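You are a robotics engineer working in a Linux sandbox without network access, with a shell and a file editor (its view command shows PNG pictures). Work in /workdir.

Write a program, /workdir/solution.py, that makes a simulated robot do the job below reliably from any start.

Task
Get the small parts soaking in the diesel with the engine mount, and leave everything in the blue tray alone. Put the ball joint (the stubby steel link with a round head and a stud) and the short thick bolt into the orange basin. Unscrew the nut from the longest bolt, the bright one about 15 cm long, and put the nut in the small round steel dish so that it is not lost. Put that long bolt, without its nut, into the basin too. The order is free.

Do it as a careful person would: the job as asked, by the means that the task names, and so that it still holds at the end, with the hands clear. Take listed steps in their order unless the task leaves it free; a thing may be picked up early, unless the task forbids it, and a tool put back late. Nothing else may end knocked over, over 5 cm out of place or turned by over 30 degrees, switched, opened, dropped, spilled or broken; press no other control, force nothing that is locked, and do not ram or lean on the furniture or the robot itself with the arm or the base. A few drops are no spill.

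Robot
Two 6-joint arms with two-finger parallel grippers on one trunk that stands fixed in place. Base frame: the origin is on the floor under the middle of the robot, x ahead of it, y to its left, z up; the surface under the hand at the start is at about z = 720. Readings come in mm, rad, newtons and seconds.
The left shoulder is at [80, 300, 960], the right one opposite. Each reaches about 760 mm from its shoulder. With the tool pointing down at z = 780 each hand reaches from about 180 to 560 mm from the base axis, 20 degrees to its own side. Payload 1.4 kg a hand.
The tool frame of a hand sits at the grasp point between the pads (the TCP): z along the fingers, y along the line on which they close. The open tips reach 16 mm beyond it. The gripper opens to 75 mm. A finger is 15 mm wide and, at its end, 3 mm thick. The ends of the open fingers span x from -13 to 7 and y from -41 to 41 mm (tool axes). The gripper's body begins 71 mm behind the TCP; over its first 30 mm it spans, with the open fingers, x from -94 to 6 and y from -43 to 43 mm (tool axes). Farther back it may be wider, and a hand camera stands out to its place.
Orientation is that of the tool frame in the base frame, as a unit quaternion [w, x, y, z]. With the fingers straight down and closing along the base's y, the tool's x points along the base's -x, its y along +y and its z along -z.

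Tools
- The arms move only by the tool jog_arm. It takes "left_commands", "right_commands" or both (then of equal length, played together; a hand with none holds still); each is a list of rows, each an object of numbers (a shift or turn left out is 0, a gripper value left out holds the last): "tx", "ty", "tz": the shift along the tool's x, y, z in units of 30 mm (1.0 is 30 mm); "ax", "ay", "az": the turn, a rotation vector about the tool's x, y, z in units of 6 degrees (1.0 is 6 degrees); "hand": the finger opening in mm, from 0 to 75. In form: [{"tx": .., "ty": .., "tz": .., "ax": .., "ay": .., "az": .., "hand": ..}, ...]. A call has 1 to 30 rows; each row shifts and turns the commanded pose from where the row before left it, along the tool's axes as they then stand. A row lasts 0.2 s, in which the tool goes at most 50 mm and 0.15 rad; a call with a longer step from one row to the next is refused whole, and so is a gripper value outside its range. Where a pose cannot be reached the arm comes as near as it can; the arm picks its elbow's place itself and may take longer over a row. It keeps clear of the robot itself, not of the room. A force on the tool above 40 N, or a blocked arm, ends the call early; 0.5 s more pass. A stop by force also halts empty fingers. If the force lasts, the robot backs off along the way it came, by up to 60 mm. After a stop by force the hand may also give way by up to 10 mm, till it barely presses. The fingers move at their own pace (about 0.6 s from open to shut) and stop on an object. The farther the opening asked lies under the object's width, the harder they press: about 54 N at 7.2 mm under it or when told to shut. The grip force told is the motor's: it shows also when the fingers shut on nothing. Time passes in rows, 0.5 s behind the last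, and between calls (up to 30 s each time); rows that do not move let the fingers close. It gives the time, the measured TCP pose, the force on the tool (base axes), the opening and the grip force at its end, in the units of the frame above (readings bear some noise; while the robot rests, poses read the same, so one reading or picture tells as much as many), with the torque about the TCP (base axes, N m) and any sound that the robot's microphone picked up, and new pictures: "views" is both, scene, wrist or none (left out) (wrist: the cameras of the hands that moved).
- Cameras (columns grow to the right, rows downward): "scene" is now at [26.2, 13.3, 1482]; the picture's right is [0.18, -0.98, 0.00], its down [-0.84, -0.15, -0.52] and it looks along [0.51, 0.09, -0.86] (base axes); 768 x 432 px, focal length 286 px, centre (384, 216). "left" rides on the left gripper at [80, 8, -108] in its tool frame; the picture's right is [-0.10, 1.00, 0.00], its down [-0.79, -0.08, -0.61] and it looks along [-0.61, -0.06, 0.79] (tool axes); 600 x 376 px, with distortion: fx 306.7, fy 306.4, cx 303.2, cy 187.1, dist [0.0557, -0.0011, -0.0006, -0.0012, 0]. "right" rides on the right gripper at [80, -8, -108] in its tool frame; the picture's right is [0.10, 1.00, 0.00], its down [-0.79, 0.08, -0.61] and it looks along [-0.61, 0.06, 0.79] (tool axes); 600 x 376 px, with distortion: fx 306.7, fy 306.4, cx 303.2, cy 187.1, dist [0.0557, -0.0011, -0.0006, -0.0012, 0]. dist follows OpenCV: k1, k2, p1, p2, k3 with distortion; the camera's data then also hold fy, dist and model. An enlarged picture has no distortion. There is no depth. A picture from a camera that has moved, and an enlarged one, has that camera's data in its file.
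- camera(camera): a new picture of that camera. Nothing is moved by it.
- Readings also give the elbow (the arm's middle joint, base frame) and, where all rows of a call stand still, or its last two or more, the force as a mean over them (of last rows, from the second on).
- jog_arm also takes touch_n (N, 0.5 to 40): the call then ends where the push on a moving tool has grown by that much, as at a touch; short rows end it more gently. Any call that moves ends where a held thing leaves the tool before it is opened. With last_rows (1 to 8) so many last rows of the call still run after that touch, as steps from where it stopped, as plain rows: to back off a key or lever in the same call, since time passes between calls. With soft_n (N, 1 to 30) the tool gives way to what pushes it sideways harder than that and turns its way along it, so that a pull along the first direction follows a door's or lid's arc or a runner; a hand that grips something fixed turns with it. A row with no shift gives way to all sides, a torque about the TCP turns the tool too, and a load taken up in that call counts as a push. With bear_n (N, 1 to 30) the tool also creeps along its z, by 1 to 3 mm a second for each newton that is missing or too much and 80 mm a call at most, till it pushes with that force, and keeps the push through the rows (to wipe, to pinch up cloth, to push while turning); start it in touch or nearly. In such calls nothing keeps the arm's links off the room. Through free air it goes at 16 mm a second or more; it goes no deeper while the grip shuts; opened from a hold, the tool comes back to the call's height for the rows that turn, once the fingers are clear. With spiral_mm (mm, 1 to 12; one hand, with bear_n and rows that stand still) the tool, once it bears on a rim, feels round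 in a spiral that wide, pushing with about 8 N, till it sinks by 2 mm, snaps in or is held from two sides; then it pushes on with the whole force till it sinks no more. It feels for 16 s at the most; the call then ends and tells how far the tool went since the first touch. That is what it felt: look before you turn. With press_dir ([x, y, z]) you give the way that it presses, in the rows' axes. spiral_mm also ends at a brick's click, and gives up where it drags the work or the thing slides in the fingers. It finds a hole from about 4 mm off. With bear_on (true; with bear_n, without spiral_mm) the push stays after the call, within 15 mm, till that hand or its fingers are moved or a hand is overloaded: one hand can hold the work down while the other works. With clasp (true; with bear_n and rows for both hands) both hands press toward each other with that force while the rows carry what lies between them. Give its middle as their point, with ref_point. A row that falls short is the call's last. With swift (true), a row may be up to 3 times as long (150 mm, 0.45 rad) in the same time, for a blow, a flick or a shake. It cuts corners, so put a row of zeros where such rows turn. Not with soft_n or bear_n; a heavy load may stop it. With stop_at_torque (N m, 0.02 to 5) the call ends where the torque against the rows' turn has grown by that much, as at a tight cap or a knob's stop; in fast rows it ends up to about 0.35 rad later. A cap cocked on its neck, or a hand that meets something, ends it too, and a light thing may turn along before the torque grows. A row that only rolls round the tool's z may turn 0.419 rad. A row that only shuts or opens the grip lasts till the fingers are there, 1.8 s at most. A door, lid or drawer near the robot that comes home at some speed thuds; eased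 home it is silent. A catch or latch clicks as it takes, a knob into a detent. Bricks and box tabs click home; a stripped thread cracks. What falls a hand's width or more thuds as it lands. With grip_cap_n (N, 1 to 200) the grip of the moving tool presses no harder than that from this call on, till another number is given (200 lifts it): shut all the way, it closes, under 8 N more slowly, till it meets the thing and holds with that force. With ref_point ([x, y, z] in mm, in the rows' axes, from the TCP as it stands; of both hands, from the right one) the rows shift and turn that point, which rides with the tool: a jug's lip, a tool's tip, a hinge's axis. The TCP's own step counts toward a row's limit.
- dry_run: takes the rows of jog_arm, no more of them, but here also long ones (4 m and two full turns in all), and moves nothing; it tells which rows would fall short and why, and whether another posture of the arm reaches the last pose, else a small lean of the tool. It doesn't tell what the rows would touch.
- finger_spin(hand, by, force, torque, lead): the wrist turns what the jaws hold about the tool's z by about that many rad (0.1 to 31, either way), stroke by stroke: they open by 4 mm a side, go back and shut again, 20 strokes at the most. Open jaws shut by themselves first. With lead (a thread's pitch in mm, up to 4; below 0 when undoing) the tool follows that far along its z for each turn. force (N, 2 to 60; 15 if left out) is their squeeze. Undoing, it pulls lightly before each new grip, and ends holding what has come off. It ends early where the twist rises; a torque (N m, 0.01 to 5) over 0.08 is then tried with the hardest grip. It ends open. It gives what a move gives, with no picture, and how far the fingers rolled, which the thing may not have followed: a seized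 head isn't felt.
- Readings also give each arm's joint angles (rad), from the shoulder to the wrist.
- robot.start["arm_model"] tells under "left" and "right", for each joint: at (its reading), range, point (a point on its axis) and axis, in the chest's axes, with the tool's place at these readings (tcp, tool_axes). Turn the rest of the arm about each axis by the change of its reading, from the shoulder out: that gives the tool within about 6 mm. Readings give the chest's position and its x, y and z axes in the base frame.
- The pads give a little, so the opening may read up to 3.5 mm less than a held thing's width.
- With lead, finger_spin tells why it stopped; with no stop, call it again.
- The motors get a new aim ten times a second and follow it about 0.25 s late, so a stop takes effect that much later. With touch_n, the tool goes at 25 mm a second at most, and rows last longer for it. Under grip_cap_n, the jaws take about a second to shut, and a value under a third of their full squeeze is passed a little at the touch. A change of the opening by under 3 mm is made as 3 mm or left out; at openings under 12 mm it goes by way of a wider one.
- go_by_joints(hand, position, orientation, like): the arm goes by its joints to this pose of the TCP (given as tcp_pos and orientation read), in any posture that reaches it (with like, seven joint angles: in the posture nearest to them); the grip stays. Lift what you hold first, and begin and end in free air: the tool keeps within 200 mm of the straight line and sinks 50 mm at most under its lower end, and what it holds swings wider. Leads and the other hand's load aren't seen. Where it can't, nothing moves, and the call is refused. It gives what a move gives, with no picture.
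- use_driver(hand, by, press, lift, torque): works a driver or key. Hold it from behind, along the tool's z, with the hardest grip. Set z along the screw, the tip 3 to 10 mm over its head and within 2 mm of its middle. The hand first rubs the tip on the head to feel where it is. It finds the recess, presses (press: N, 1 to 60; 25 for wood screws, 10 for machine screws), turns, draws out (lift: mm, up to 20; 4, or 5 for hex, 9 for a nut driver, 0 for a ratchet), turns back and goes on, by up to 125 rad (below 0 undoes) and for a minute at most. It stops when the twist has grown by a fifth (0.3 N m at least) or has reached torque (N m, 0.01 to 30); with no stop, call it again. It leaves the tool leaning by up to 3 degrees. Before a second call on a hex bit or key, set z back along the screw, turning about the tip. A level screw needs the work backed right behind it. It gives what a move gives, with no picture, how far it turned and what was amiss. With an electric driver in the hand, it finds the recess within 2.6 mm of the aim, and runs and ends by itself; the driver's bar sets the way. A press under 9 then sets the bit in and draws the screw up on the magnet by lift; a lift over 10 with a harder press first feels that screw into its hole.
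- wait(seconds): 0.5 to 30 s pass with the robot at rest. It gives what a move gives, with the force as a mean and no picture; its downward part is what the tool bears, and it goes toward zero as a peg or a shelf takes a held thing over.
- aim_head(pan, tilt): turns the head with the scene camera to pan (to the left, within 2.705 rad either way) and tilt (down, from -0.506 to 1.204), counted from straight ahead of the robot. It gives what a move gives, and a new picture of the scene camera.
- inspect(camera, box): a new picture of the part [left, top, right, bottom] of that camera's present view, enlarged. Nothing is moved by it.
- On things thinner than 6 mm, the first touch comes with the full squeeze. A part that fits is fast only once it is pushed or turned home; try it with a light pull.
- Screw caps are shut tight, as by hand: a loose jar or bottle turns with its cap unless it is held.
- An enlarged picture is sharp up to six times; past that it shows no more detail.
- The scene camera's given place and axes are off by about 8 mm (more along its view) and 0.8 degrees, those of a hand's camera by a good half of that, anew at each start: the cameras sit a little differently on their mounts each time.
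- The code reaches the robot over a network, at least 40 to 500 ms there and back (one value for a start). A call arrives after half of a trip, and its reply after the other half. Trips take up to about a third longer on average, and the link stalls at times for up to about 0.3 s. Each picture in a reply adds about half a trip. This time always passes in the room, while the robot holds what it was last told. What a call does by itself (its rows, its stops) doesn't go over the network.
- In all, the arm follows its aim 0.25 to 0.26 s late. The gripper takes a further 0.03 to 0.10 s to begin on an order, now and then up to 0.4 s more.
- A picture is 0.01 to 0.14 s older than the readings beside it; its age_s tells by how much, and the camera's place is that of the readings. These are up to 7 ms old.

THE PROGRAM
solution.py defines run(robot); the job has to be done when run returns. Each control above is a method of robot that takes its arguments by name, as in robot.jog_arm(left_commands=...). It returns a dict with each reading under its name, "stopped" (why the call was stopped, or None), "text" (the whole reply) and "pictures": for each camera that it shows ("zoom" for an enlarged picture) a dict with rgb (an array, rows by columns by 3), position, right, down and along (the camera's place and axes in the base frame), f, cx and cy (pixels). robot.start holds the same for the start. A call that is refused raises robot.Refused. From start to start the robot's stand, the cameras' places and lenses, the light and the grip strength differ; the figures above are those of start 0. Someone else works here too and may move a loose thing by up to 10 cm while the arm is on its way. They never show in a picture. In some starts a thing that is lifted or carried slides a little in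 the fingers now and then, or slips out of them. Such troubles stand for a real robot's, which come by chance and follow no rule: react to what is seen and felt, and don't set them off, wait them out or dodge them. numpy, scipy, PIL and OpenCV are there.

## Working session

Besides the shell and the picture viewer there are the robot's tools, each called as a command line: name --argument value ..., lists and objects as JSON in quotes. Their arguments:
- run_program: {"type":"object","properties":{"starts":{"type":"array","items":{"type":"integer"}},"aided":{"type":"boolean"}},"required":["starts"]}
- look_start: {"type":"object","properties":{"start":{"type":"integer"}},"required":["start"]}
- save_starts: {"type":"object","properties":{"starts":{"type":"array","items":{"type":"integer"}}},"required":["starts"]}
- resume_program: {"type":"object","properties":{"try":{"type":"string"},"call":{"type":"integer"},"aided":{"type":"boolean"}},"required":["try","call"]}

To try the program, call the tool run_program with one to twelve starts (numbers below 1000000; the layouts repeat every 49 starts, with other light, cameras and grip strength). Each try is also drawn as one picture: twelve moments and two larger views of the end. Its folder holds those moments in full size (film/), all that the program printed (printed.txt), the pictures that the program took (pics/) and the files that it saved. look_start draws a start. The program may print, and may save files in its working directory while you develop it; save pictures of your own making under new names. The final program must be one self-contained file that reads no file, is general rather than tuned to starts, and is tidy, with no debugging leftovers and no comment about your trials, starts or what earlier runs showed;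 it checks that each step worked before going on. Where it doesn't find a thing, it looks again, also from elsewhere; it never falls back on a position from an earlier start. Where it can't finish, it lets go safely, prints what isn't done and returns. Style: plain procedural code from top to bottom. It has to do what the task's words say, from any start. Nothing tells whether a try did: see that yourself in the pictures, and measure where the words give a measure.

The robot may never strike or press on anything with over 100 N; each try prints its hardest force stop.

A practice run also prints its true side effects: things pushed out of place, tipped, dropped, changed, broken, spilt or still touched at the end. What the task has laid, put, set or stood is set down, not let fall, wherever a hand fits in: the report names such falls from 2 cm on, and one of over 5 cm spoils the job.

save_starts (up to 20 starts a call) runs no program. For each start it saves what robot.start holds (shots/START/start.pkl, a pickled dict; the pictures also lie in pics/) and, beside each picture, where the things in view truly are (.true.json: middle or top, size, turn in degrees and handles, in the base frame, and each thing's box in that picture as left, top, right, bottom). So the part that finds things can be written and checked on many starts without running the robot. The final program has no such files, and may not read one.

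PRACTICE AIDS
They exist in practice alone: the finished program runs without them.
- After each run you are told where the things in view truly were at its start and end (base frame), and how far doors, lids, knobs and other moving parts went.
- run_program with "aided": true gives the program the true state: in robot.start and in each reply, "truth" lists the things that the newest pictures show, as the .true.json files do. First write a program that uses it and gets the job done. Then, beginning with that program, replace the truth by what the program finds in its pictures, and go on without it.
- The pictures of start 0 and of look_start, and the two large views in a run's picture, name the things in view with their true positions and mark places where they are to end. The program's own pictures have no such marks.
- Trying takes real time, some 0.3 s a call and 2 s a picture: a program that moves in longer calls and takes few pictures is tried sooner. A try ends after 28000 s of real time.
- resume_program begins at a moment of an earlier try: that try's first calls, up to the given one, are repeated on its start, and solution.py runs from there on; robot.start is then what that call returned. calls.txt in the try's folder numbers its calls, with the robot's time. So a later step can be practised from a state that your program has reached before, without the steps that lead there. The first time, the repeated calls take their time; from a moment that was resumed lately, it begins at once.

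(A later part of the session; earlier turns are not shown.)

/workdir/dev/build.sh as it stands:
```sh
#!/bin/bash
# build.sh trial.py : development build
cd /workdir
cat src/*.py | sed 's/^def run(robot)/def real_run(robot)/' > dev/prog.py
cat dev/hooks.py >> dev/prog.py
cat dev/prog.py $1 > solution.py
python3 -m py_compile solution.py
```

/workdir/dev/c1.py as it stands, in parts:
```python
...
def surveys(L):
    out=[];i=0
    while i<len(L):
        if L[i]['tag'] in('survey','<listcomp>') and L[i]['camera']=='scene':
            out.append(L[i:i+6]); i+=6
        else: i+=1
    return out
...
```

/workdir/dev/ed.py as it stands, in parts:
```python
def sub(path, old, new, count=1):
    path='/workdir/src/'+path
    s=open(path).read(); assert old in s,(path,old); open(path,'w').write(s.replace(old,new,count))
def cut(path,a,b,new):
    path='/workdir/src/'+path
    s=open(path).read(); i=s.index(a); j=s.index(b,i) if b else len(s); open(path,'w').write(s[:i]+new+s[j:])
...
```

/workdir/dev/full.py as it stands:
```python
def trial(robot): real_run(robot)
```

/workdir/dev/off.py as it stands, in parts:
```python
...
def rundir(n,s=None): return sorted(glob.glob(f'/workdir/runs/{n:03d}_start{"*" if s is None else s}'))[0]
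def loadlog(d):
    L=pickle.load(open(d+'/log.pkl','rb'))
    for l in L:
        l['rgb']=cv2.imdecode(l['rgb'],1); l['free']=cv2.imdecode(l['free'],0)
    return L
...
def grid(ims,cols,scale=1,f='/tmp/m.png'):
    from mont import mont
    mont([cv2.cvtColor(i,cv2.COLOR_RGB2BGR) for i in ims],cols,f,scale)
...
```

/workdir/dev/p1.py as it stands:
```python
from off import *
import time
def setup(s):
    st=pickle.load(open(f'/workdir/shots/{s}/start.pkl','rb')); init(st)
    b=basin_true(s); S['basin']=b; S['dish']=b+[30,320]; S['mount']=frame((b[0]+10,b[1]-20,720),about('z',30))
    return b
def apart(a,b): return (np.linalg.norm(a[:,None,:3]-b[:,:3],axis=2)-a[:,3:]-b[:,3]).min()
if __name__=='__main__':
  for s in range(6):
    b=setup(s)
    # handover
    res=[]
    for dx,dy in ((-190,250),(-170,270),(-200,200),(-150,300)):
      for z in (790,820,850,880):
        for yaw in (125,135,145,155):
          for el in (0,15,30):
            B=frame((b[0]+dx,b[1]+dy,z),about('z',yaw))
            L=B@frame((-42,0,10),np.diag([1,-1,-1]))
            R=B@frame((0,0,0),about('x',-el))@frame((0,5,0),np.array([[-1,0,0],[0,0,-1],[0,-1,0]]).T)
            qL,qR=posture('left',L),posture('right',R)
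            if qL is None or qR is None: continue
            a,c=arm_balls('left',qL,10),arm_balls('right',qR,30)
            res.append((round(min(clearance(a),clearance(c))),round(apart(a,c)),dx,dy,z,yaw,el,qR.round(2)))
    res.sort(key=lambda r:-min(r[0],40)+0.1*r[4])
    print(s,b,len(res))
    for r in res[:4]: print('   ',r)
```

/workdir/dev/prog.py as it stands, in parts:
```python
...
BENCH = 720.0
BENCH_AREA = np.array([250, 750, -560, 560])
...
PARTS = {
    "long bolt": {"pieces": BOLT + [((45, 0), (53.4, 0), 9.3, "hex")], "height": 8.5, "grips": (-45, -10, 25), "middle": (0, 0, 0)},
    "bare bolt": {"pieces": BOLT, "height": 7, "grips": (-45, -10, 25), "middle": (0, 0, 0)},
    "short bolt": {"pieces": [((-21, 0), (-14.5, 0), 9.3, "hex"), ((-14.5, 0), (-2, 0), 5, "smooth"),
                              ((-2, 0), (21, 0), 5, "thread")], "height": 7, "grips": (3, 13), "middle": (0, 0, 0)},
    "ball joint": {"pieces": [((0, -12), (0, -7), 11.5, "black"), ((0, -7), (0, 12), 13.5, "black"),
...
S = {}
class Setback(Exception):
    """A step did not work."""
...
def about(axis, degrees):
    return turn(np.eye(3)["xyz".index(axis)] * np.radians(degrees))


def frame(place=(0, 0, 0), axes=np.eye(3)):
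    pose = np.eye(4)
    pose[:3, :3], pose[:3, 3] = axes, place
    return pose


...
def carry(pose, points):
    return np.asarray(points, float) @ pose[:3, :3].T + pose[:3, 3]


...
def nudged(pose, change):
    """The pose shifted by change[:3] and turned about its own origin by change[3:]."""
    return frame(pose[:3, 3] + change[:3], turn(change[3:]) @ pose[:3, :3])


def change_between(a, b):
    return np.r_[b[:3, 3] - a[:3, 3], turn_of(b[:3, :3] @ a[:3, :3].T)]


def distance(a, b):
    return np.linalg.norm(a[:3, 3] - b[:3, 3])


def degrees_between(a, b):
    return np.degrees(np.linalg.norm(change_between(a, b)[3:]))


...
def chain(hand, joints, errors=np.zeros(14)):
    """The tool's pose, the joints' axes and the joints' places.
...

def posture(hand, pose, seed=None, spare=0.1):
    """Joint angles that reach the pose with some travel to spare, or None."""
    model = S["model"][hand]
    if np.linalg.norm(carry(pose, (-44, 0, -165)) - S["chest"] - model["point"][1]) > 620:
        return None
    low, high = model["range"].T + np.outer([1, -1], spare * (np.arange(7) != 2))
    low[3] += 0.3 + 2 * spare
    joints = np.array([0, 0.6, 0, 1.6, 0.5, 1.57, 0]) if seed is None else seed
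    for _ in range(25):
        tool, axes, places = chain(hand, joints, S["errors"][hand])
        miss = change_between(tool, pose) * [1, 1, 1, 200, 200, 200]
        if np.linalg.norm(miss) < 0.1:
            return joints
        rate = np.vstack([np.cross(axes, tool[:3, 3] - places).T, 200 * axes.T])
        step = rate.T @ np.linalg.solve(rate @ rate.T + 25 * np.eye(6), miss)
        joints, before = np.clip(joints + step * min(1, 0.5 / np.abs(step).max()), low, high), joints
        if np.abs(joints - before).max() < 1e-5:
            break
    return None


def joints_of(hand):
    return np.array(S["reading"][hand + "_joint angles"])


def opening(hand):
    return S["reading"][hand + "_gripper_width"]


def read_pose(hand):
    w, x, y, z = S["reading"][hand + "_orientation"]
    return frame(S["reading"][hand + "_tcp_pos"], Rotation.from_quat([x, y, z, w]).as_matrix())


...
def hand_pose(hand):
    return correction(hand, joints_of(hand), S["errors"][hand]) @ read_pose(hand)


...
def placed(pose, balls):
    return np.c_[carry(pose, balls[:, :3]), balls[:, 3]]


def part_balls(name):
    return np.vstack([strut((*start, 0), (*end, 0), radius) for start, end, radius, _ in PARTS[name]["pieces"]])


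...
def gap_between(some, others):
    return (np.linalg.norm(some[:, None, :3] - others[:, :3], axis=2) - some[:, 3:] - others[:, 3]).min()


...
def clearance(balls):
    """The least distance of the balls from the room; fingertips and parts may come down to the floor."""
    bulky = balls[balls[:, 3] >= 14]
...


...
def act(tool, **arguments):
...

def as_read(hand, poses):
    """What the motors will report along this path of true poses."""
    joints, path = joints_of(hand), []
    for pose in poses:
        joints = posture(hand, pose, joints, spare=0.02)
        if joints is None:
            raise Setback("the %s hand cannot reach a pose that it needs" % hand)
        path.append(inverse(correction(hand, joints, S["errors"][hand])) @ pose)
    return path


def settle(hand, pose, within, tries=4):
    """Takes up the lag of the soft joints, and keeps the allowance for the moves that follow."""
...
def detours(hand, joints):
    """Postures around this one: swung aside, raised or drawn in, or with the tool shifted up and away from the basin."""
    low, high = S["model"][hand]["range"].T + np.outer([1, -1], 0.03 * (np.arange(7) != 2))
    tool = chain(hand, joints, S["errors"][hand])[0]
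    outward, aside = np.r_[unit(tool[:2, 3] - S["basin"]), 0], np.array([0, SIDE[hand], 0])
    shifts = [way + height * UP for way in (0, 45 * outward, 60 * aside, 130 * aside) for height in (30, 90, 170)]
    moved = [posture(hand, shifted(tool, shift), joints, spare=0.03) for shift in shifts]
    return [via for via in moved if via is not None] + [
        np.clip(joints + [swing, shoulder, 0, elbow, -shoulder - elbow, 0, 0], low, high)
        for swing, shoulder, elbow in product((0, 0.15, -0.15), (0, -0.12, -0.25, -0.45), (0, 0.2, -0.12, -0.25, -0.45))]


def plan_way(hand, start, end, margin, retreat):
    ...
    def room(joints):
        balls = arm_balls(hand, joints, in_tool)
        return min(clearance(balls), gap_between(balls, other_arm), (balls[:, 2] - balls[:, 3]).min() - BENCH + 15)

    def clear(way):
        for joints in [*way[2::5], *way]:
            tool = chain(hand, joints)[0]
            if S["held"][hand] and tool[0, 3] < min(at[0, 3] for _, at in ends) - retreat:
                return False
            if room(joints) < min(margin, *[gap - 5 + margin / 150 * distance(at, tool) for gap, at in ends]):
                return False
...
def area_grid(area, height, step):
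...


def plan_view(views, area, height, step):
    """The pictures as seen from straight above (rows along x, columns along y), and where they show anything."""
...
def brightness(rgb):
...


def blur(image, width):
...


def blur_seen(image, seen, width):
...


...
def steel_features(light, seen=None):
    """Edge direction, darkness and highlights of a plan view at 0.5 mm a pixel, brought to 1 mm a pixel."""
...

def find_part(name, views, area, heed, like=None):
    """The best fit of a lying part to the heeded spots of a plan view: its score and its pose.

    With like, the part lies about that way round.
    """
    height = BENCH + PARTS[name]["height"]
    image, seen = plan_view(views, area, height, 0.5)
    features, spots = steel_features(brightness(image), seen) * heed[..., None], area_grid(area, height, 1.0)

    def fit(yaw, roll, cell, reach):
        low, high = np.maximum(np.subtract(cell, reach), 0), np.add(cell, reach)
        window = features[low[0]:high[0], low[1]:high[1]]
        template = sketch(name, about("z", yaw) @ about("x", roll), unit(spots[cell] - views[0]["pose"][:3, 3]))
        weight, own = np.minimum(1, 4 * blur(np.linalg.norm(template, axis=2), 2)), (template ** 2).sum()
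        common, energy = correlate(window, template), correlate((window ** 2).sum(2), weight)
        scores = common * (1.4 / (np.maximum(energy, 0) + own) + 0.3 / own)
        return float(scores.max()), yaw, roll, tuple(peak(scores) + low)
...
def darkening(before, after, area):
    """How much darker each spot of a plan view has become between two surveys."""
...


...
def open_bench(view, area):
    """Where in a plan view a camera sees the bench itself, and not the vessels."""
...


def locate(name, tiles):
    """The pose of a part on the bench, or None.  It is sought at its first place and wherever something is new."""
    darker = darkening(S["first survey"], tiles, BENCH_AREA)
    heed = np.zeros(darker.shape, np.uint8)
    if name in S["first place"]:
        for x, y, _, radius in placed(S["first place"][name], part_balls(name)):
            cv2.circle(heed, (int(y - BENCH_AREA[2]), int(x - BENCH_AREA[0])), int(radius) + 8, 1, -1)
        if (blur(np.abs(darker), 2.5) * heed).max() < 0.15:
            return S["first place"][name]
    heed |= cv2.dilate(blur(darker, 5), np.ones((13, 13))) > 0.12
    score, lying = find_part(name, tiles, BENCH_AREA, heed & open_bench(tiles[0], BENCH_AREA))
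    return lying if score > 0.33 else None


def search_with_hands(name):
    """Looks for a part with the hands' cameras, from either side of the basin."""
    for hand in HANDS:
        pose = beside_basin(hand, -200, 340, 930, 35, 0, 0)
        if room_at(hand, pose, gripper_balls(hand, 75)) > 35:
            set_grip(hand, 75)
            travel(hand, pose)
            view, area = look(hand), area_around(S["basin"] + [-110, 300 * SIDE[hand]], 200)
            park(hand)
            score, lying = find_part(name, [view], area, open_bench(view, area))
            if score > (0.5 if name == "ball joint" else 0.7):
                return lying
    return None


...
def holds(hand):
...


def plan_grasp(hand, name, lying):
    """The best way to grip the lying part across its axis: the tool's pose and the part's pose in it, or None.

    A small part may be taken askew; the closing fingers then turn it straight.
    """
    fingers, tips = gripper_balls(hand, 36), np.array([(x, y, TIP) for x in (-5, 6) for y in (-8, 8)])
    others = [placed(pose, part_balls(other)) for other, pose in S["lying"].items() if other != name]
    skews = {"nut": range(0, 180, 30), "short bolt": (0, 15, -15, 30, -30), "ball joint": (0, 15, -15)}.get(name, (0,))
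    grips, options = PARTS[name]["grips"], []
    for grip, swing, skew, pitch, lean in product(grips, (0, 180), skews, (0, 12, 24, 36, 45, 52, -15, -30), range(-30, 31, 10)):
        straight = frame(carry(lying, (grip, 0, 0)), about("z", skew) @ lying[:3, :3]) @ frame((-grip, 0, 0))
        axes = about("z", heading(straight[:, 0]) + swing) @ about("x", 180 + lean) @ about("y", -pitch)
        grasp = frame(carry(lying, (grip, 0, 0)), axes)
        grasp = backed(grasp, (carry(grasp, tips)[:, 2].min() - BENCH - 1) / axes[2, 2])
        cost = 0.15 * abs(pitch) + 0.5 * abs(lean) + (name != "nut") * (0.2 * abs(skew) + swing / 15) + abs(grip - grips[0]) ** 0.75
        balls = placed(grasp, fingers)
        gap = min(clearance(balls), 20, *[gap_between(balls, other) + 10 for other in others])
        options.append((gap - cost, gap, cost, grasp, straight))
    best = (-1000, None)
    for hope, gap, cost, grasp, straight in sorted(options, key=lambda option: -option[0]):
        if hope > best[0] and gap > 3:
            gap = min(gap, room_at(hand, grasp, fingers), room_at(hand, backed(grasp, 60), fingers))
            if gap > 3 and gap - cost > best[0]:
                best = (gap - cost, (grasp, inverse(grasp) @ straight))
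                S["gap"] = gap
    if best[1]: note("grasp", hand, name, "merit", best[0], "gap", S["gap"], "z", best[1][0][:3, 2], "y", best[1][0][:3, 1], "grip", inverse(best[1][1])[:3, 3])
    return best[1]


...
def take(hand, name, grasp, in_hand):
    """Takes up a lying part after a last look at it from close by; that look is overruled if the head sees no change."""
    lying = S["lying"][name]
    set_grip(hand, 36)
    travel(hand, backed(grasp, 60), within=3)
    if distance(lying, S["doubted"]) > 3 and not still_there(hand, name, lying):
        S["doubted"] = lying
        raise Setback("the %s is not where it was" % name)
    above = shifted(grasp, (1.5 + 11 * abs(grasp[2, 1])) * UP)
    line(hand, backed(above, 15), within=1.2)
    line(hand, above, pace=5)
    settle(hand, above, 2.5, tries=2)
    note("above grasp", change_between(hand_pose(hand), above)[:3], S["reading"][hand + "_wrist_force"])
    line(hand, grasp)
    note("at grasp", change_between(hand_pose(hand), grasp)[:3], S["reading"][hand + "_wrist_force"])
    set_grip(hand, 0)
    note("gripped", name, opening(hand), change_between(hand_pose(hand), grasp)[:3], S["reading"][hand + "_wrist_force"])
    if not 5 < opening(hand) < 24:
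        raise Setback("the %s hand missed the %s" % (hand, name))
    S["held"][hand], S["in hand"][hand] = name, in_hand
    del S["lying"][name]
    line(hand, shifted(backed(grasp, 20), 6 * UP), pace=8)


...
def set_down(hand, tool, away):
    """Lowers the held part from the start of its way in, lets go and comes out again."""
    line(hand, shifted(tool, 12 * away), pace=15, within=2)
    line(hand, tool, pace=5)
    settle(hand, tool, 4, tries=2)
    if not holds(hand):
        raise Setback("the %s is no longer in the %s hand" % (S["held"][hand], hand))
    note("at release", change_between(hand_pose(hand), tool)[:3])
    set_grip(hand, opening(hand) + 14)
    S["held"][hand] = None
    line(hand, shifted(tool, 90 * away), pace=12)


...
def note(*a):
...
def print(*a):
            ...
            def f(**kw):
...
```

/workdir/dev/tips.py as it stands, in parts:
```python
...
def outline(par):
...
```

View /tmp/m.png

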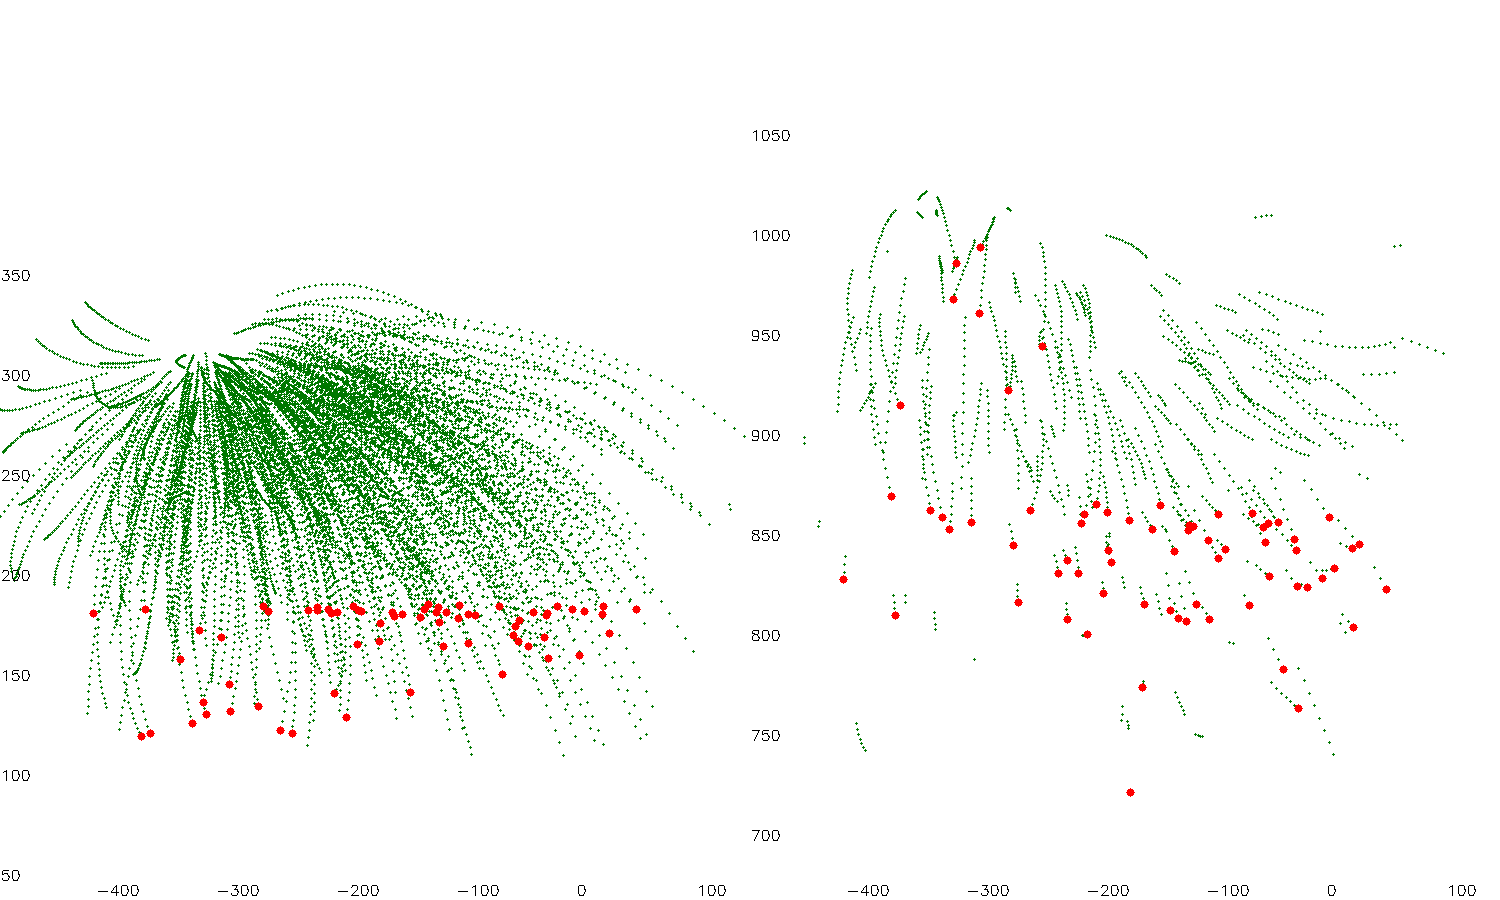

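```bash
cd /workdir; cat dev/ed.py dev/c1.py dev/c3.py dev/c4.py dev/c6.py dev/off.py dev/g1.py dev/fake.py; python3 - <<'E'
import numpy as np
D=np.load('/tmp/reach.npy')
B=D[D[:,0]==1]
for b in B[np.argsort(-B[:,3])]:
    if b[3]>850: print(b[1:4].round(), end=' ')
E
```

```text
def sub(path, old, new, count=1):
    path='/workdir/src/'+path
    s=open(path).read(); assert old in s,(path,old); open(path,'w').write(s.replace(old,new,count))
def cut(path,a,b,new):
    path='/workdir/src/'+path
    s=open(path).read(); i=s.index(a); j=s.index(b,i) if b else len(s); open(path,'w').write(s[:i]+new+s[j:])
H,A,C,F,T,N,J='10_head.py','20_arm.py','30_cam.py','40_find.py','50_handle.py','60_nut.py','80_begin.py'
from off import *
def surveys(L):
    out=[];i=0
    while i<len(L):
        if L[i]['tag'] in('survey','<listcomp>') and L[i]['camera']=='scene':
            out.append(L[i:i+6]); i+=6
        else: i+=1
    return out
def pair(s,t0,t1,run=20):
    L=loadlog(rundir(run,s)); sv=surveys(L)
    a=min(sv,key=lambda t:abs(t[0]['clock']-t0)); b=min(sv,key=lambda t:abs(t[0]['clock']-t1))
    return [dict(v,pose=b[0]['pose']) for v in a],b
CASES=[(9,7,852,(497,-139),176),(11,6,942,(439,-233),180),(11,983,1022,(442,-238),169),(11,1022,1088,(442,-238),None),(10,7,1025,(443,-304),182),(8,7,980,(383,-252),182)]
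if __name__=='__main__':
  ims=[]; data=[]
  for s,t0,t1,at,yaw in CASES:
    a,b=pair(s,t0,t1); data.append((s,a,b,at,yaw)); area=area_around(at,60)
    o,n=(plan_view(v,area,727,0.5)[0] for v in (a,b))
    d=brightness(n)-brightness(o)
    ims+=[gam(o),gam(n),cv2.cvtColor(np.clip(128+d*100,0,255).astype(np.uint8),cv2.COLOR_GRAY2RGB)]
  pickle.dump(data,open('/tmp/pairs.pkl','wb'))
  grid(ims,6,1)
from off import *
data=pickle.load(open('/tmp/pairs.pkl','rb')); ims=[]
for s,a,b,at,yaw in data:
    area=area_around(at,90)
    old, new = (brightness(plan_view(views, area, BENCH + 8, 1)[0]) for views in (a,b))
    change,isnew=changes(a,b,area)
    d=np.abs(blur(new-old,1)-blur(new-old,25))
    w1=np.clip(change/0.2,0,1)
    w2=np.clip(blur(cv2.dilate(d,np.ones((5,5))),1)/0.15-1,0,1)
    nw=cv2.dilate(isnew.astype(np.uint8),np.ones((9,9)))
    print('---',s,at,yaw)
    for w in (1,w1,w2,w2*nw,nw): find_part('short bolt',b,area,w)
    g=lambda w:cv2.cvtColor((np.clip(w,0,1)*255).astype(np.uint8),cv2.COLOR_GRAY2RGB)
    ims+=[gam(plan_view(b,area,728,1)[0]),g(w1),g(w2),g(nw)]
grid(ims,8,1)
from c1 import *
import resource
for s in (0,2,5,8,10,13):
    d=rundir(20,s); L=loadlog(d); sv=surveys(L); f=sorted(glob.glob(d+'/S_s*.pkl'),key=lambda f:int(f.split('_s')[-1][:-4]))[-1]
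    S.update(pickle.load(open(f,'rb'))); b=sv[-1]; a=[dict(v,pose=b[0]['pose']) for v in sv[0]]
    S['first survey']=a; S['first place']={}; print('---',s)
    for n in PARTS:
        t=time.time(); locate(n,b); 
    for l in L:
        if l['tag']=='nut_in_dish':
            prog.look=lambda *x:l; nut_in_dish(); break
    l=[l for l in L if l['tag']=='find_dish'][0]; prog.look=lambda *x:dict(l,pose=b[0]['pose']); nut_in_dish()
    print(resource.getrusage(0).ru_maxrss/1e3)
from c1 import *
d=rundir(21,18); L=loadlog(d); sv=surveys(L); b=sv[3]; a=[dict(v,pose=b[0]['pose']) for v in sv[0]]; print([t[0]['clock'] for t in sv])
area=np.array([280,520,-420,-100])
o,n=(plan_view(v,area,728,0.5)[0] for v in (a,b)); dk=darkening(a,b,area)
g=lambda d,k:cv2.resize(cv2.cvtColor(np.clip(128+d*k,0,255).astype(np.uint8),cv2.COLOR_GRAY2RGB),None,fx=2,fy=2)
grid([gam(o),gam(n),g(-dk,200),g((cv2.dilate(blur(dk, 5), np.ones((13, 13))) > 0.12)*1.,100)],2,1)
import sys; sys.path.insert(0,'/workdir/dev')
import prog
from prog import *
import json,glob
def note(*a): print(*[round(float(x),2) if isinstance(x,(float,np.floating)) else x for x in a])
prog.note=note
from builtins import print
def save(im,f='/tmp/m.png'): cv2.imwrite(f,cv2.cvtColor(im,cv2.COLOR_RGB2BGR) if im.ndim==3 else im)
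def rundir(n,s=None): return sorted(glob.glob(f'/workdir/runs/{n:03d}_start{"*" if s is None else s}'))[0]
def loadlog(d):
    L=pickle.load(open(d+'/log.pkl','rb'))
    for l in L:
        l['rgb']=cv2.imdecode(l['rgb'],1); l['free']=cv2.imdecode(l['free'],0)
    return L
def gam(im,g=0.7): return (255*(im/255.)**g).astype(np.uint8)
def grid(ims,cols,scale=1,f='/tmp/m.png'):
    from mont import mont
    mont([cv2.cvtColor(i,cv2.COLOR_RGB2BGR) for i in ims],cols,f,scale)
def label(l,i):
    im=gam(l['rgb'],0.8).copy(); cv2.putText(im,f"{i} {l['tag']} {l['clock']:.0f}",(5,15),0,0.5,(255,255,0),1); return im
def basin_true(s):
    return np.array([t for t in json.load(open(f'/workdir/shots/{s%49}/pics/000_scene.true.json'))['things'] if t['name']=='wash basin'][0]['centre'][:2])
def init(st):
    S['head error']=np.zeros(6)
    S.update(reading=st, chest=np.array(st["chest position"], float), head_error=np.zeros(6),
             model={hand: {key: np.array(value, float) for key, value in st["arm_model"][hand].items()} for hand in HANDS},
             errors={hand: np.zeros(14) for hand in HANDS}, held=dict.fromkeys(HANDS), lying={},
             lens={camera: view_from(picture) for camera, picture in st["pictures"].items()})
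    S["eye"] = {hand: inverse(read_pose(hand)) @ S["lens"][hand]["pose"] for hand in HANDS}
from fake import *
import fake as F
s=int(sys.argv[1]); name=sys.argv[2]
out=[]
prog.note=lambda *a: out.append(a)
for r,a in [(100,a) for a in range(-15,106,15)]+[(70,a) for a in range(0,91,30)]:
    b,W=fake(s); prog.plan_way=PW
    W[name]=shifted(W[name],(r*np.cos(np.radians(a)),r*np.sin(np.radians(a)),0)); S['lying']=dict(W); del S['lying']['long bolt']; S['to do']=[name]
    if name=='ball joint': del S['lying']['short bolt']
    out.clear(); err=''; t=time.time()
    try:
        next_step(name); next_step(name)
    except Setback as e: err=str(e)+' '+str(S['held']['right'])
    g=[o for o in out if o[0]=='grasp']; rel=[o for o in out if o[0]=='release']
    print(r,a,'R',round(np.linalg.norm(W[name][:2,3]-b)),*([g[0][1],'merit %.0f gap %.0f'%(g[0][4],g[0][6]),g[0][8],g[0][10],'grip %.0f'%g[0][12][0]] if g else []),[o[2] for o in out if o[0]=='travel'],'rel z %.0f gap %.0f'%(rel[0][6][2],rel[0][4]) if rel else '',err,round(time.time()-t))
from p1 import *
import sys
WID={'long bolt':8.4,'bare bolt':8.4,'short bolt':8.4,'ball joint':15,'nut':16.5}
PW=prog.plan_way
def fake(s, rng=None):
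    S.clear(); b=setup(s); S["reading"]=dict(S['reading']); S['reading']['clock']=0
    S.update({"to do": ["long bolt", "short bolt", "ball joint"], "in hand": {}, "first place": {}, "laid": [], "doubted": np.eye(4), "delivered": set(), "last survey": None})
    S['aim']={h:read_pose(h) for h in HANDS}
    W={'long bolt':frame((*(b+[-213,270]),728.5),about('z',180)),'short bolt':frame((*(b+[-251,-170]),727),about('z',180)),'ball joint':frame((*(b+[-161,-252]),731),about('z',180))}
    def follow(hand,poses,pace,grip=None,swift=False):
        q=joints_of(hand); a=read_pose(hand)
        for p in poses:
            n=int(max(distance(a,p)/30,degrees_between(a,p)/8))+1
            for k in range(1,n+1):
                q2=posture(hand,nudged(a,change_between(a,p)*k/n),q,0.0)
                if q2 is None: print('   !!! unreachable on path',hand,p[:3,3]); continue
                q=q2
            a=p
        S['reading'][hand+'_joint angles']=q; S['reading'][hand+'_tcp_pos']=a[:3,3]
        x,y,z,w=Rotation.from_matrix(a[:3,:3]).as_quat(); S['reading'][hand+'_orientation']=[w,x,y,z]; S['aim'][hand]=a
        if grip is not None:
            S["reading"][hand+"_gripper_width"]=max(grip,WID.get(S["held"][hand],8.4) if grip!=14 and grip!=7 else 16.5)
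    prog.follow=follow
    def pw(hand,a,b_,m,r):
        t=time.time(); w=PW(hand,a,b_,m,r); import sys
        if w is not None and S['held'][hand]:
            P=np.array([carry(chain(hand,q)[0]@S['in hand'][hand],(0,0,0)) for q in w]); print('   load',S['held'][hand],'from edge',round(P[0,0]-b[0]+292),round(P[:,0].min()-b[0]+292),'top',round(P[:,2].max()))
        m<45 and print('   way',hand,sys._getframe(2).f_code.co_name,m,None if w is None else (len(w),round(max(chain(hand,q)[0][2,3] for q in w))),round(time.time()-t,1)); return w
    prog.plan_way=pw
    prog.look=lambda *a,**k:None
    prog.find_basin=lambda:True; prog.find_dish=lambda *a:True
    prog.find_part=lambda name,*a,**k:(0.9,W[name])
    prog.survey=lambda:None
    prog.locate=lambda n,t:W[n]; S['lying']=dict(W); prog.still_there=lambda *a:True
    prog.nut_in_dish=lambda:True; prog.new_in_basin=lambda *a:True
    for h in HANDS: follow(h,[parking_pose(h)],1)
    return b,W
if __name__=='__main__':
  for s in map(int,sys.argv[1:]):
    b,W=fake(s); print('-----',s,b); t=time.time()
    try:
        while S['to do']: next_step(S['to do'][0])
    except Setback as e: print('SETBACK',e)
    print(time.time()-t)
[ 135. -288.  997.] [ 133. -308.  989.] [ 139. -311.  971.] [ 148. -289.  964.] [ 124. -237.  947.] [ 137. -265.  925.] [ 124. -355.  918.] [ 122. -362.  872.] [ 132. -191.  868.] [ 144. -138.  868.] [ 125. -246.  865.] [ 161. -329.  865.] [ 168. -182.  864.] [153. -61. 864.] [169. -90. 863.] [ 144. -201.  863.] [ 129. -320.  862.] [163.   3. 862.] [ 170. -164.  860.] [167. -40. 859.] [ 172. -296.  859.] [ 184. -204.  859.] [170. -48. 859.] [ 179. -114.  858.] [ 167. -110.  857.] [173. -52. 857.] [ 183. -144.  856.] [ 175. -313.  856.] [ 187. -115.  855.] [172. -27. 851.] [181. -98. 850.] 
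```

```bash
cd /workdir; python3 - <<'E'
import sys; sys.path.insert(0,'dev')
from ed import *
cut(A,'def posture(','def joints_of','''def joint_limits(hand, spare):
    """The lowest and highest readings that keep the joints off their stops, whatever the errors of their zeros."""
    (low, high), errors, spare = S["model"][hand]["range"].T, S["errors"][hand][:7], spare * (np.arange(7) != 2)
    return low + spare - np.minimum(errors, 0), high - spare - np.maximum(errors, 0)


def clear_of_trunk(hand, joints, spare):
    """Whether the robot will let the hand's camera come this near to its shoulder and to the beam under it."""
    x, _, z = carry(chain(hand, joints)[0], (80, 0, -108)) - 60 * spare
    return x > (188 if z < 872 else 153)


def posture(hand, pose, seed=None, spare=0.1):
    """Joint angles that reach the pose with some travel to spare, or None."""
    if np.linalg.norm(carry(pose, (-44, 0, -165)) - S["chest"] - S["model"][hand]["point"][1]) > 620:
        return None
    low, high = joint_limits(hand, spare)
    low[3] += 0.3 + 2 * spare
    joints = np.array([0, 0.6, 0, 1.6, 0.5, 1.57, 0]) if seed is None else seed
    for _ in range(25):
        tool, axes, places = chain(hand, joints, S["errors"][hand])
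        miss = change_between(tool, pose) * [1, 1, 1, 200, 200, 200]
        if np.linalg.norm(miss) < 0.1:
            return joints if clear_of_trunk(hand, joints, spare) else None
        rate = np.vstack([np.cross(axes, tool[:3, 3] - places).T, 200 * axes.T])
        step = rate.T @ np.linalg.solve(rate @ rate.T + 25 * np.eye(6), miss)
        joints, before = np.clip(joints + step * min(1, 0.5 / np.abs(step).max()), low, high), joints
        if np.abs(joints - before).max() < 1e-5:
            break
    return None


''')
sub(A,'''    low, high = S["model"][hand]["range"].T + np.outer([1, -1], 0.03 * (np.arange(7) != 2))
''','''    low, high = joint_limits(hand, 0.03)
''')
sub(A,'''        return min(clearance(balls), gap_between(balls, other_arm), (balls[:, 2] - balls[:, 3]).min() - BENCH + 15)

    def clear(way):
        for joints in [*way[2::5], *way]:
            tool = chain(hand, joints)[0]
''','''        return min(clearance(balls), gap_between(balls, other_arm), (balls[:, 2] - balls[:, 3]).min() - BENCH + 15)

    def clear(way):
        for joints in [*way[2::5], *way]:
            tool = chain(hand, joints)[0]
            if not clear_of_trunk(hand, joints, -0.05):
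                return False
''')
cut(A,'def follow(','def as_read','''def row_for(change, aim):
    step = np.r_[change[:3] @ aim[:3, :3] / 30, np.degrees(change[3:]) @ aim[:3, :3] / 6]
    return dict(zip(("tx", "ty", "tz", "ax", "ay", "az"), step.tolist()))


def follow(hand, poses, pace, grip=None, swift=False):
    """Sets the grip, then leads the command through these poses, as the motors count them."""
    rows, aim = [] if grip is None else [{"hand": float(grip)}], S["aim"][hand]
    for pose in poses:
        change = change_between(aim, pose)
        count = int(max(np.linalg.norm(change[:3]) / pace, np.linalg.norm(change[3:]) / (0.42 if swift else 0.13))) + 1
        for _ in range(count):
            rows.append(row_for(change / count, aim))
            aim = nudged(aim, change / count)
    rows.append({"tz": 0.0})
    for first in range(0, len(rows), 30):
        stopped = act("jog_arm", **{hand + "_commands": rows[first:first + 30]}, swift=swift)["stopped"]
        if stopped:
            S["aim"][hand] = read_pose(hand)
            raise Setback("the %s hand was stopped: %s" % (hand, stopped))
    S["aim"][hand] = aim
    if distance(read_pose(hand), aim) > 20:
        rest = row_for(change_between(read_pose(hand), aim), read_pose(hand))
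        note("ASTRAY", hand, change_between(read_pose(hand), aim), joints_of(hand), S["reading"][hand + "_wrist_force"], act("dry_run", **{hand + "_commands": [rest]})["text"][:150])
        if "fall short" in act("dry_run", **{hand + "_commands": [rest]})["text"]:
            S["aim"][hand] = read_pose(hand)


''')
sub(T,'''    settle(hand, tool, 4, tries=2)
    if not holds(hand):''','''    settle(hand, tool, 4, tries=1)
    if distance(hand_pose(hand), tool) > 20:
        raise Setback("the %s hand does not get down to its place" % hand)
    if not holds(hand):''')
sub(T,'''        balls = placed(grasp, fingers)
''','''        cost += 8 * sum(distance(grasp, missed) < 8 and degrees_between(grasp, missed) < 5 for missed in S["missed"])
        balls = placed(grasp, fingers)
''')
sub(T,'''    if not 5 < opening(hand) < 24:
''','''    if not 5 < opening(hand) < 24:
        S["missed"].append(grasp)
''')
sub(J,'''"doubted": np.eye(4), ''','''"doubted": np.eye(4), "missed": [], ''')
E
sed -i 's/"laid": \[\], /"laid": [], "missed": [], /' dev/fake.py
dev/build.sh dev/full.py; time python3 dev/fake.py 0 2 3 2>&1 | cut -c1-200
```

```text
----- 0 [ 590. -100.]
grasp left long bolt merit 18.64 gap 18.64 z [ 0.  0. -1.] y [0. 1. 0.] grip [-45.    0.    8.5]
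above grasp [ 0.04 -0.04  0.02] [-0.9, 1.0, -0.3]
at grasp [ 0.04 -0.04  0.02] [-0.9, 1.0, -0.3]
gripped long bolt 8.4 [ 0.04 -0.04  0.02] [-0.9, 1.0, -0.3]
handover 37.68 [396.24 220.1  830.  ] [0.71 0.71 0.  ] [ 0.  0. -1.]
   load long bolt from edge 79 79 top 834
travel right 45 48 top 1036.93
passed 8.4 [ 0.01  0.02 -0.01]
unscrew at 32 [392. 190. 865.] [-0.12  0.12  0.98] 75
   load long bolt from edge 95 94 top 865
feel 84 16.5 [83.98  0.05  0.04]
feel 79 16.5 [78.98 -0.05 -0.04]
0 [-0.77  0.05  0.04] [14.    0.04  0.02] 16.5 8.4 [-10.    -0.01   4.04]
off after 1
release left nut gap 15 middle [620.  220.  745.6] axis [-0.93  0.13 -0.34] z [ 0.34 -0.05 -0.94] away [-0.34  0.05  0.94]
   load nut from edge 80 79 top 1013
at release [ 0.06 -0.08  0.04]
release right bare bolt gap 14.38 middle [ 568.92 -132.17  740.74] axis [-0.5   0.87 -0.03] z [ 0.31  0.14 -0.94] away [-0.31 -0.14  0.94]
   load bare bolt from edge 97 94 top 1035
at release [-0.04  0.03 -0.03]
grasp right short bolt merit 13.4 gap 20 z [ 0.39  0.11 -0.91] y [-0.26  0.97  0.  ] grip [ 7.92  0.   11.06]
above grasp [ 0. -0. -0.] [0.5, -0.5, 0.3]
at grasp [ 0. -0. -0.] [0.5, -0.5, 0.3]
gripped short bolt 8.4 [ 0. -0. -0.] [0.5, -0.5, 0.3]
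release right short bolt gap 15 middle [ 598.82 -189.96  739.45] axis [-0.48  0.84 -0.26] z [ 0.58 -0.38 -0.72] away [-0.58  0.38  0.72]
   load short bolt from edge 32 28 top 919
at release [-0.05  0.   -0.04]
grasp right ball joint merit 18.2 gap 20 z [ 0.21  0.   -0.98] y [0. 1. 0.] grip [41.47  0.    6.9 ]
above grasp [ 0. -0. -0.] [0.5, -0.5, 0.3]
at grasp [ 0. -0. -0.] [0.5, -0.5, 0.3]
gripped ball joint 8.4 [ 0. -0. -0.] [0.5, -0.5, 0.3]
release right ball joint gap 15 middle [ 555.77 -159.39  749.27] axis [ 0.48 -0.84  0.26] z [ 0.31  0.14 -0.94] away [-0.31 -0.14  0.94]
   load ball joint from edge 130 120 top 943
at release [-0.04  0.03 -0.04]
57.61682629585266
----- 2 [590. -50.]
grasp left long bolt merit 18.63 gap 18.63 z [ 0.  0. -1.] y [0. 1. 0.] grip [-45.    0.    8.5]
above grasp [-0.02 -0.03 -0.1 ] [0.7, 0.3, 0.3]
at grasp [-0.02 -0.03 -0.1 ] [0.7, 0.3, 0.3]
gripped long bolt 8.4 [-0.02 -0.03 -0.1 ] [0.7, 0.3, 0.3]
handover 37.66 [396.24 270.1  830.  ] [0.71 0.71 0.  ] [ 0.  0. -1.]
   load long bolt from edge 79 79 top 834
travel right 45 50 top 1064.02
passed 8.4 [ 0.04  0.08 -0.03]
unscrew at 32 [392. 240. 865.] [-0.12  0.12  0.98] 60
   load long bolt from edge 95 94 top 865
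feel 84 16.5 [84.1  -0.01  0.06]
feel 79 16.5 [79.12 -0.04  0.01]
0 [-0.65 -0.01  0.06] [14.01 -0.05  0.04] 16.5 8.4 [-10.    -0.02   4.04]
off after 1
release left nut gap 15 middle [620.  270.  745.6] axis [-0.94  0.05 -0.34] z [ 0.34 -0.02 -0.94] away [-0.34  0.02  0.94]
   load nut from edge 80 79 top 1013
at release [ 0.01 -0.04 -0.08]
release right bare bolt gap 14.39 middle [568.92 -82.17 740.75] axis [-0.5   0.87 -0.03] z [ 0.31  0.14 -0.94] away [-0.31 -0.14  0.94]
   load bare bolt from edge 97 94 top 1035
at release [-0.04 -0.03 -0.09]
grasp right short bolt merit 13.4 gap 20 z [ 0.39  0.11 -0.91] y [-0.26  0.97  0.  ] grip [ 7.92 -0.   11.06]
above grasp [ 0.02  0.05 -0.06] [-0.8, 0.0, -0.6]
at grasp [ 0.02  0.05 -0.06] [-0.8, 0.0, -0.6]
gripped short bolt 8.4 [ 0.02  0.05 -0.06] [-0.8, 0.0, -0.6]
release right short bolt gap 15 middle [ 598.82 -139.96  739.45] axis [-0.48  0.84 -0.26] z [ 0.58 -0.38 -0.72] away [-0.58  0.38  0.72]
   load short bolt from edge 35 35 top 923
at release [-0.05 -0.05 -0.03]
grasp right ball joint merit 18.2 gap 20 z [ 0.21  0.   -0.98] y [0. 1. 0.] grip [41.47  0.    6.9 ]
above grasp [ 0.02  0.04 -0.07] [-0.8, 0.0, -0.6]
at grasp [ 0.02  0.04 -0.07] [-0.8, 0.0, -0.6]
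gripped ball joint 8.4 [ 0.02  0.04 -0.07] [-0.8, 0.0, -0.6]
release right ball joint gap 15 middle [ 555.77 -109.39  743.66] axis [ 0.68 -0.68  0.26] z [ 0.04 -0.04 -1.  ] away [-0.04  0.04  1.  ]
   load ball joint from edge 131 127 top 929
at release [-0.02 -0.02 -0.1 ]
40.44780158996582
----- 3 [690. -50.]
grasp left long bolt merit 18.63 gap 18.63 z [ 0.  0. -1.] y [0. 1. 0.] grip [-45.    0.    8.5]
above grasp [-0.01 -0.02 -0.07] [0.1, 0.5, -0.1]
at grasp [-0.01 -0.02 -0.07] [0.1, 0.5, -0.1]
gripped long bolt 8.4 [-0.01 -0.02 -0.07] [0.1, 0.5, -0.1]
handover 40 [496.24 270.1  880.  ] [0.71 0.71 0.  ] [ 0.33  0.33 -0.88]
   load long bolt from edge 79 79 top 880
   way right hand_over 35 None 6.7
   way right hand_over 30 (43, 1000) 2.7
travel right 30 43 top 1000.11
passed 8.4 [ 0.01  0.02 -0.  ]
unscrew at 32 [492. 240. 865.] [-0.24  0.24  0.94] 60
   load long bolt from edge 96 94 top 964
feel 84 16.5 [84.07 -0.02  0.06]
feel 79 16.5 [79.08 -0.02  0.  ]
0 [-0.68 -0.02  0.06] [14.01 -0.04  0.04] 16.5 8.4 [-10.    -0.03   4.03]
off after 1
release left nut gap 15 middle [720.  270.  744.8] axis [-0.64  0.03 -0.77] z [ 0.77 -0.03 -0.64] away [-0.77  0.03  0.64]
   load nut from edge 66 65 top 978
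at release [ 0.01 -0.03 -0.01]
release right bare bolt gap 14.93 middle [668.92 -82.17 742.26] axis [-0.41  0.91 -0.03] z [ 0.47  0.18 -0.87] away [-0.47 -0.18  0.87]
   load bare bolt from edge 97 94 top 1035
at release [-0.05 -0.   -0.05]
grasp right short bolt merit 16.4 gap 20 z [ 0.41  0.   -0.91] y [0. 1. 0.] grip [ 7.92  0.   11.06]
above grasp [ 0.01  0.   -0.04] [-0.6, 0.2, -0.4]
at grasp [ 0.01  0.   -0.04] [-0.6, 0.2, -0.4]
gripped short bolt 8.4 [ 0.01  0.   -0.04] [-0.6, 0.2, -0.4]
release right short bolt gap 13.24 middle [ 698.82 -139.96  745.3 ] axis [-0.   -0.87  0.5 ] z [ 0.59  0.   -0.81] away [-0.59 -0.    0.81]
   load short bolt from edge 30 26 top 925
travel right 45 41 top 935.63
at release [-0.05 -0.   -0.05]
grasp right ball joint merit 18.2 gap 20 z [ 0.21  0.   -0.98] y [0. 1. 0.] grip [41.47  0.    6.9 ]
above grasp [ 0.01  0.01 -0.05] [-0.6, 0.2, -0.4]
at grasp [ 0.01  0.01 -0.05] [-0.6, 0.2, -0.4]
gripped ball joint 8.4 [ 0.01  0.01 -0.05] [-0.6, 0.2, -0.4]
release right ball joint gap 15 middle [ 650.57 -112.39  750.1 ] axis [ 0.48 -0.84  0.26] z [ 0.31  0.14 -0.94] away [-0.31 -0.14  0.94]
   load ball joint from edge 131 127 top 927
travel right 45 42 top 933.88
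at release [-0.04 -0.01 -0.05]
74.02906203269958
real	2m53.235s
user	2m51.596s
sys	0m1.696s
```

```bash
cd /workdir; for d in runs/020_* runs/021_*; do echo "== $d"; grep -h "truth thick short\|truth ball joint\|truth longest" $d/notes.txt | awk '{print $1,$3,$4,$5,$6,$7,$8,$9}' | python3 -c "
import sys,re
last={}
out=[]
for l in sys.stdin:
    m=re.match(r'\[(\d+)\] (\D+) \[([-\d.]+), ([-\d.]+), ([-\d.]+)\] ?(\S*)',l)
    if not m: continue
    t,n,x,y,z,yaw=m.groups(); x,y,z=map(float,(x,y,z))
    if z<733 and (n not in last or abs(x-last[n][0])+abs(y-last[n][1])>15):
        if n in last: out.append('%s %s (%d,%d,%d) %s'%(t,n.split()[0],x,y,z,yaw))
        last[n]=(x,y)
print('; '.join(out))
"; done 2>&1 | paste - - | cut -c1-250
```

```text
== runs/020_start0	601 longest (560,-121,731) -147.0
== runs/020_start10	1009 thick (443,-304,727) -88.0; 1075 longest (624,-124,731) -159.0
== runs/020_start11	930 thick (439,-233,727) -90.0; 1075 longest (623,-76,731) -135.0
== runs/020_start12	986 longest (569,-124,731) -141.0
== runs/020_start13	614 longest (617,-24,731) -155.0; 1009 thick (404,-232,727) -92.0
== runs/020_start2	1016 longest (574,-76,732) -145.0
== runs/020_start3	689 longest (684,-69,731) -150.0
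== runs/020_start5	650 longest (618,-74,731) -156.0; 1028 thick (411,-273,727) -94.0; 1032 thick (426,-309,727) -92.0
== runs/020_start6	1092 longest (568,-125,731) -141.0
== runs/020_start7	189 longest (466,340,728) 80.0; 264 longest (501,381,728) 75.0; 844 longest (622,-23,731) -139.0
== runs/020_start8	966 thick (381,-251,727) -88.0
== runs/020_start9	835 thick (483,-158,727) -94.0; 840 thick (497,-139,727) -94.0
== runs/021_start10	
== runs/021_start11	195 thick (643,-125,732) -135.0
== runs/021_start14	
== runs/021_start15	
== runs/021_start16	149 thick (371,-272,727) -91.0; 182 thick (415,-318,727) -105.0; 296 thick (586,-157,731) 33.0
== runs/021_start17	
== runs/021_start18	159 thick (385,-245,727) -92.0; 160 thick (408,-233,727) -93.0
== runs/021_start19	
== runs/021_start5	
== runs/021_start9	
```

```bash
cd /workdir; python3 - <<'E'
import sys; sys.path.insert(0,'dev')
from ed import *
sub(F,'''def find_part(name, views, area, heed, like=None):
    """The best fit of a lying part to the heeded spots of a plan view: its score and its pose.

    With like, the part lies about that way round.
    """
    height = BENCH + PARTS[name]["height"]
    image, seen = plan_view(views, area, height, 0.5)
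    features, spots = steel_features(brightness(image), seen) * heed[..., None], area_grid(area, height, 1.0)
''','''def find_part(name, views, area, heed, like=None, backdrop=0):
    """The best fit of a lying part to the heeded spots of a plan view: its score and its pose.

    With like, the part lies about that way round.  The backdrop's brightness is taken off the view.
    """
    height = BENCH + PARTS[name]["height"]
    image, seen = plan_view(views, area, height, 0.5)
    features, spots = steel_features(brightness(image) - backdrop, seen) * heed[..., None], area_grid(area, height, 1.0)
''')
cut(F,'def locate(','def search_with_hands','''def outline(name, lying, margin):
    """The spots of the bench's plan view that a lying part covers, with a margin."""
    spots = np.zeros(np.diff(BENCH_AREA)[::2], np.uint8)
    for x, y, _, radius in placed(lying, part_balls(name)):
        cv2.circle(spots, (int(y - BENCH_AREA[2]), int(x - BENCH_AREA[0])), int(radius) + margin, 1, -1)
    return spots


def bare_bench(height):
    """The brightness of the first survey at 0.5 mm a pixel, with the parts painted out."""
    light = brightness(plan_view(S["first survey"], BENCH_AREA, height, 0.5)[0])
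    for name, lying in S["first place"].items():
        cover = cv2.resize(outline(name, lying, 14), None, fx=2, fy=2)
        light += blur(cover.astype(np.float32), 4) * (blur_seen(light, cover == 0, 20) - light)
    return light


def locate(name, tiles):
    """The pose of a part on the bench, or None.  It is sought at its first place and wherever something is new."""
    darker = darkening(S["first survey"], tiles, BENCH_AREA)
    heed = cv2.dilate(blur(darker, 5), np.ones((13, 13))) > 0.12
    if name in S["first place"]:
        first = outline(name, S["first place"][name], 8) > 0
        if blur(np.abs(darker), 2.5)[first].max() < 0.15:
            return S["first place"][name]
        heed |= first
    score, lying = find_part(name, tiles, BENCH_AREA, heed & open_bench(tiles[0], BENCH_AREA),
                             backdrop=bare_bench(BENCH + PARTS[name]["height"]))
    return lying if score > 0.33 else None


''')
E
dev/build.sh dev/full.py
cat > dev/c7.py <<'E'
from c1 import *
K=[(20,10,1009,'short bolt',(443,-304,182)),(20,11,930,'short bolt',(439,-233,180)),(20,13,1009,'short bolt',(404,-232,178)),(20,5,1032,'short bolt',(426,-309,178)),(20,8,966,'short bolt',(381,-251,182)),(20,9,840,'short bolt',(497,-139,176)),
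(20,7,189,'long bolt',(466,340,350)),(20,7,264,'long bolt',(501,381,345)),(21,16,149,'short bolt',(371,-272,179)),(21,16,182,'short bolt',(415,-318,165)),(21,18,160,'short bolt',(408,-233,177))]
ims=[]
def prep(run,s):
    d=rundir(run,s); L=loadlog(d); sv=surveys(L); f=sorted(glob.glob(d+'/S_s*.pkl'),key=lambda f:int(f.split('_s')[-1][:-4]))[0]
    S.update(pickle.load(open(f,'rb'))); pose=sv[-1][0]['pose']
    S['first survey']=[dict(v,pose=pose) for v in sv[0]]; b=S['basin']
    S['first place']={'long bolt':frame((*(b+[-213,270]),728.5),about('z',180)),'short bolt':frame((*(b+[-251,-170]),727),about('z',180)),'ball joint':frame((*(b+[-161,-252]),731),about('z',180))}
    return sv
if __name__=='__main__':
  for run,s,t,name,true in K:
    sv=prep(run,s); b=[v for v in sv if v[0]['clock']>t][0]
    print('---',run,s,true); t0=time.time(); r=locate(name,b); print(round(time.time()-t0,1))
    i,j=(2*(np.array(true[:2])-BENCH_AREA[::2])).astype(int)
    l=brightness(plan_view(b,BENCH_AREA,727,0.5)[0])-bare_bench(727); l-=np.median(l)
    ims.append(cv2.cvtColor(np.clip(128+l*120,0,255).astype(np.uint8)[max(i-180,0):i+180,j-180:j+180],cv2.COLOR_GRAY2RGB))
  grid([cv2.resize(i,(360,360)) for i in ims],4,1)
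E
cd dev; time python3 c7.py
```

```text
--- 20 10 (443, -304, 182)
short bolt score 0.84 at [ 444. -304.  727.] yaw 176.67 roll 0 next 0.55
9.4
--- 20 11 (439, -233, 180)
short bolt score 0.82 at [ 439. -232.  727.] yaw 176.67 roll 0 next 0.53
11.5
--- 20 13 (404, -232, 178)
short bolt score 0.9 at [ 404. -231.  727.] yaw 173.33 roll 0 next 0.58
4.1
--- 20 5 (426, -309, 178)
short bolt score 0.56 at [ 423. -307.  727.] yaw 180.0 roll 0 next 0.51
6.5
--- 20 8 (381, -251, 182)
short bolt score 0.89 at [ 383. -252.  727.] yaw 176.67 roll 0 next 0.58
5.0
--- 20 9 (497, -139, 176)
short bolt score 0.47 at [ 498. -138.  727.] yaw 173.33 roll 0 next 0.41
6.2Traceback (most recent call last):
  File "/workdir/dev/c7.py", line 13, in <module>
    sv=prep(run,s); b=[v for v in sv if v[0]['clock']>t][0]
  File "/workdir/dev/c7.py", line 6, in prep
    d=rundir(run,s); L=loadlog(d); sv=surveys(L); f=sorted(glob.glob(d+'/S_s*.pkl'),key=lambda f:int(f.split('_s')[-1][:-4]))[0]
                       ~~~~~~~^^^
  File "/workdir/dev/off.py", line 11, in loadlog
    L=pickle.load(open(d+'/log.pkl','rb'))
                  ~~~~^^^^^^^^^^^^^^^^^^^
FileNotFoundError: [Errno 2] No such file or directory: '/workdir/runs/020_start7/log.pkl'

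real	0m59.911s
user	1m2.899s
sys	0m1.742s
```

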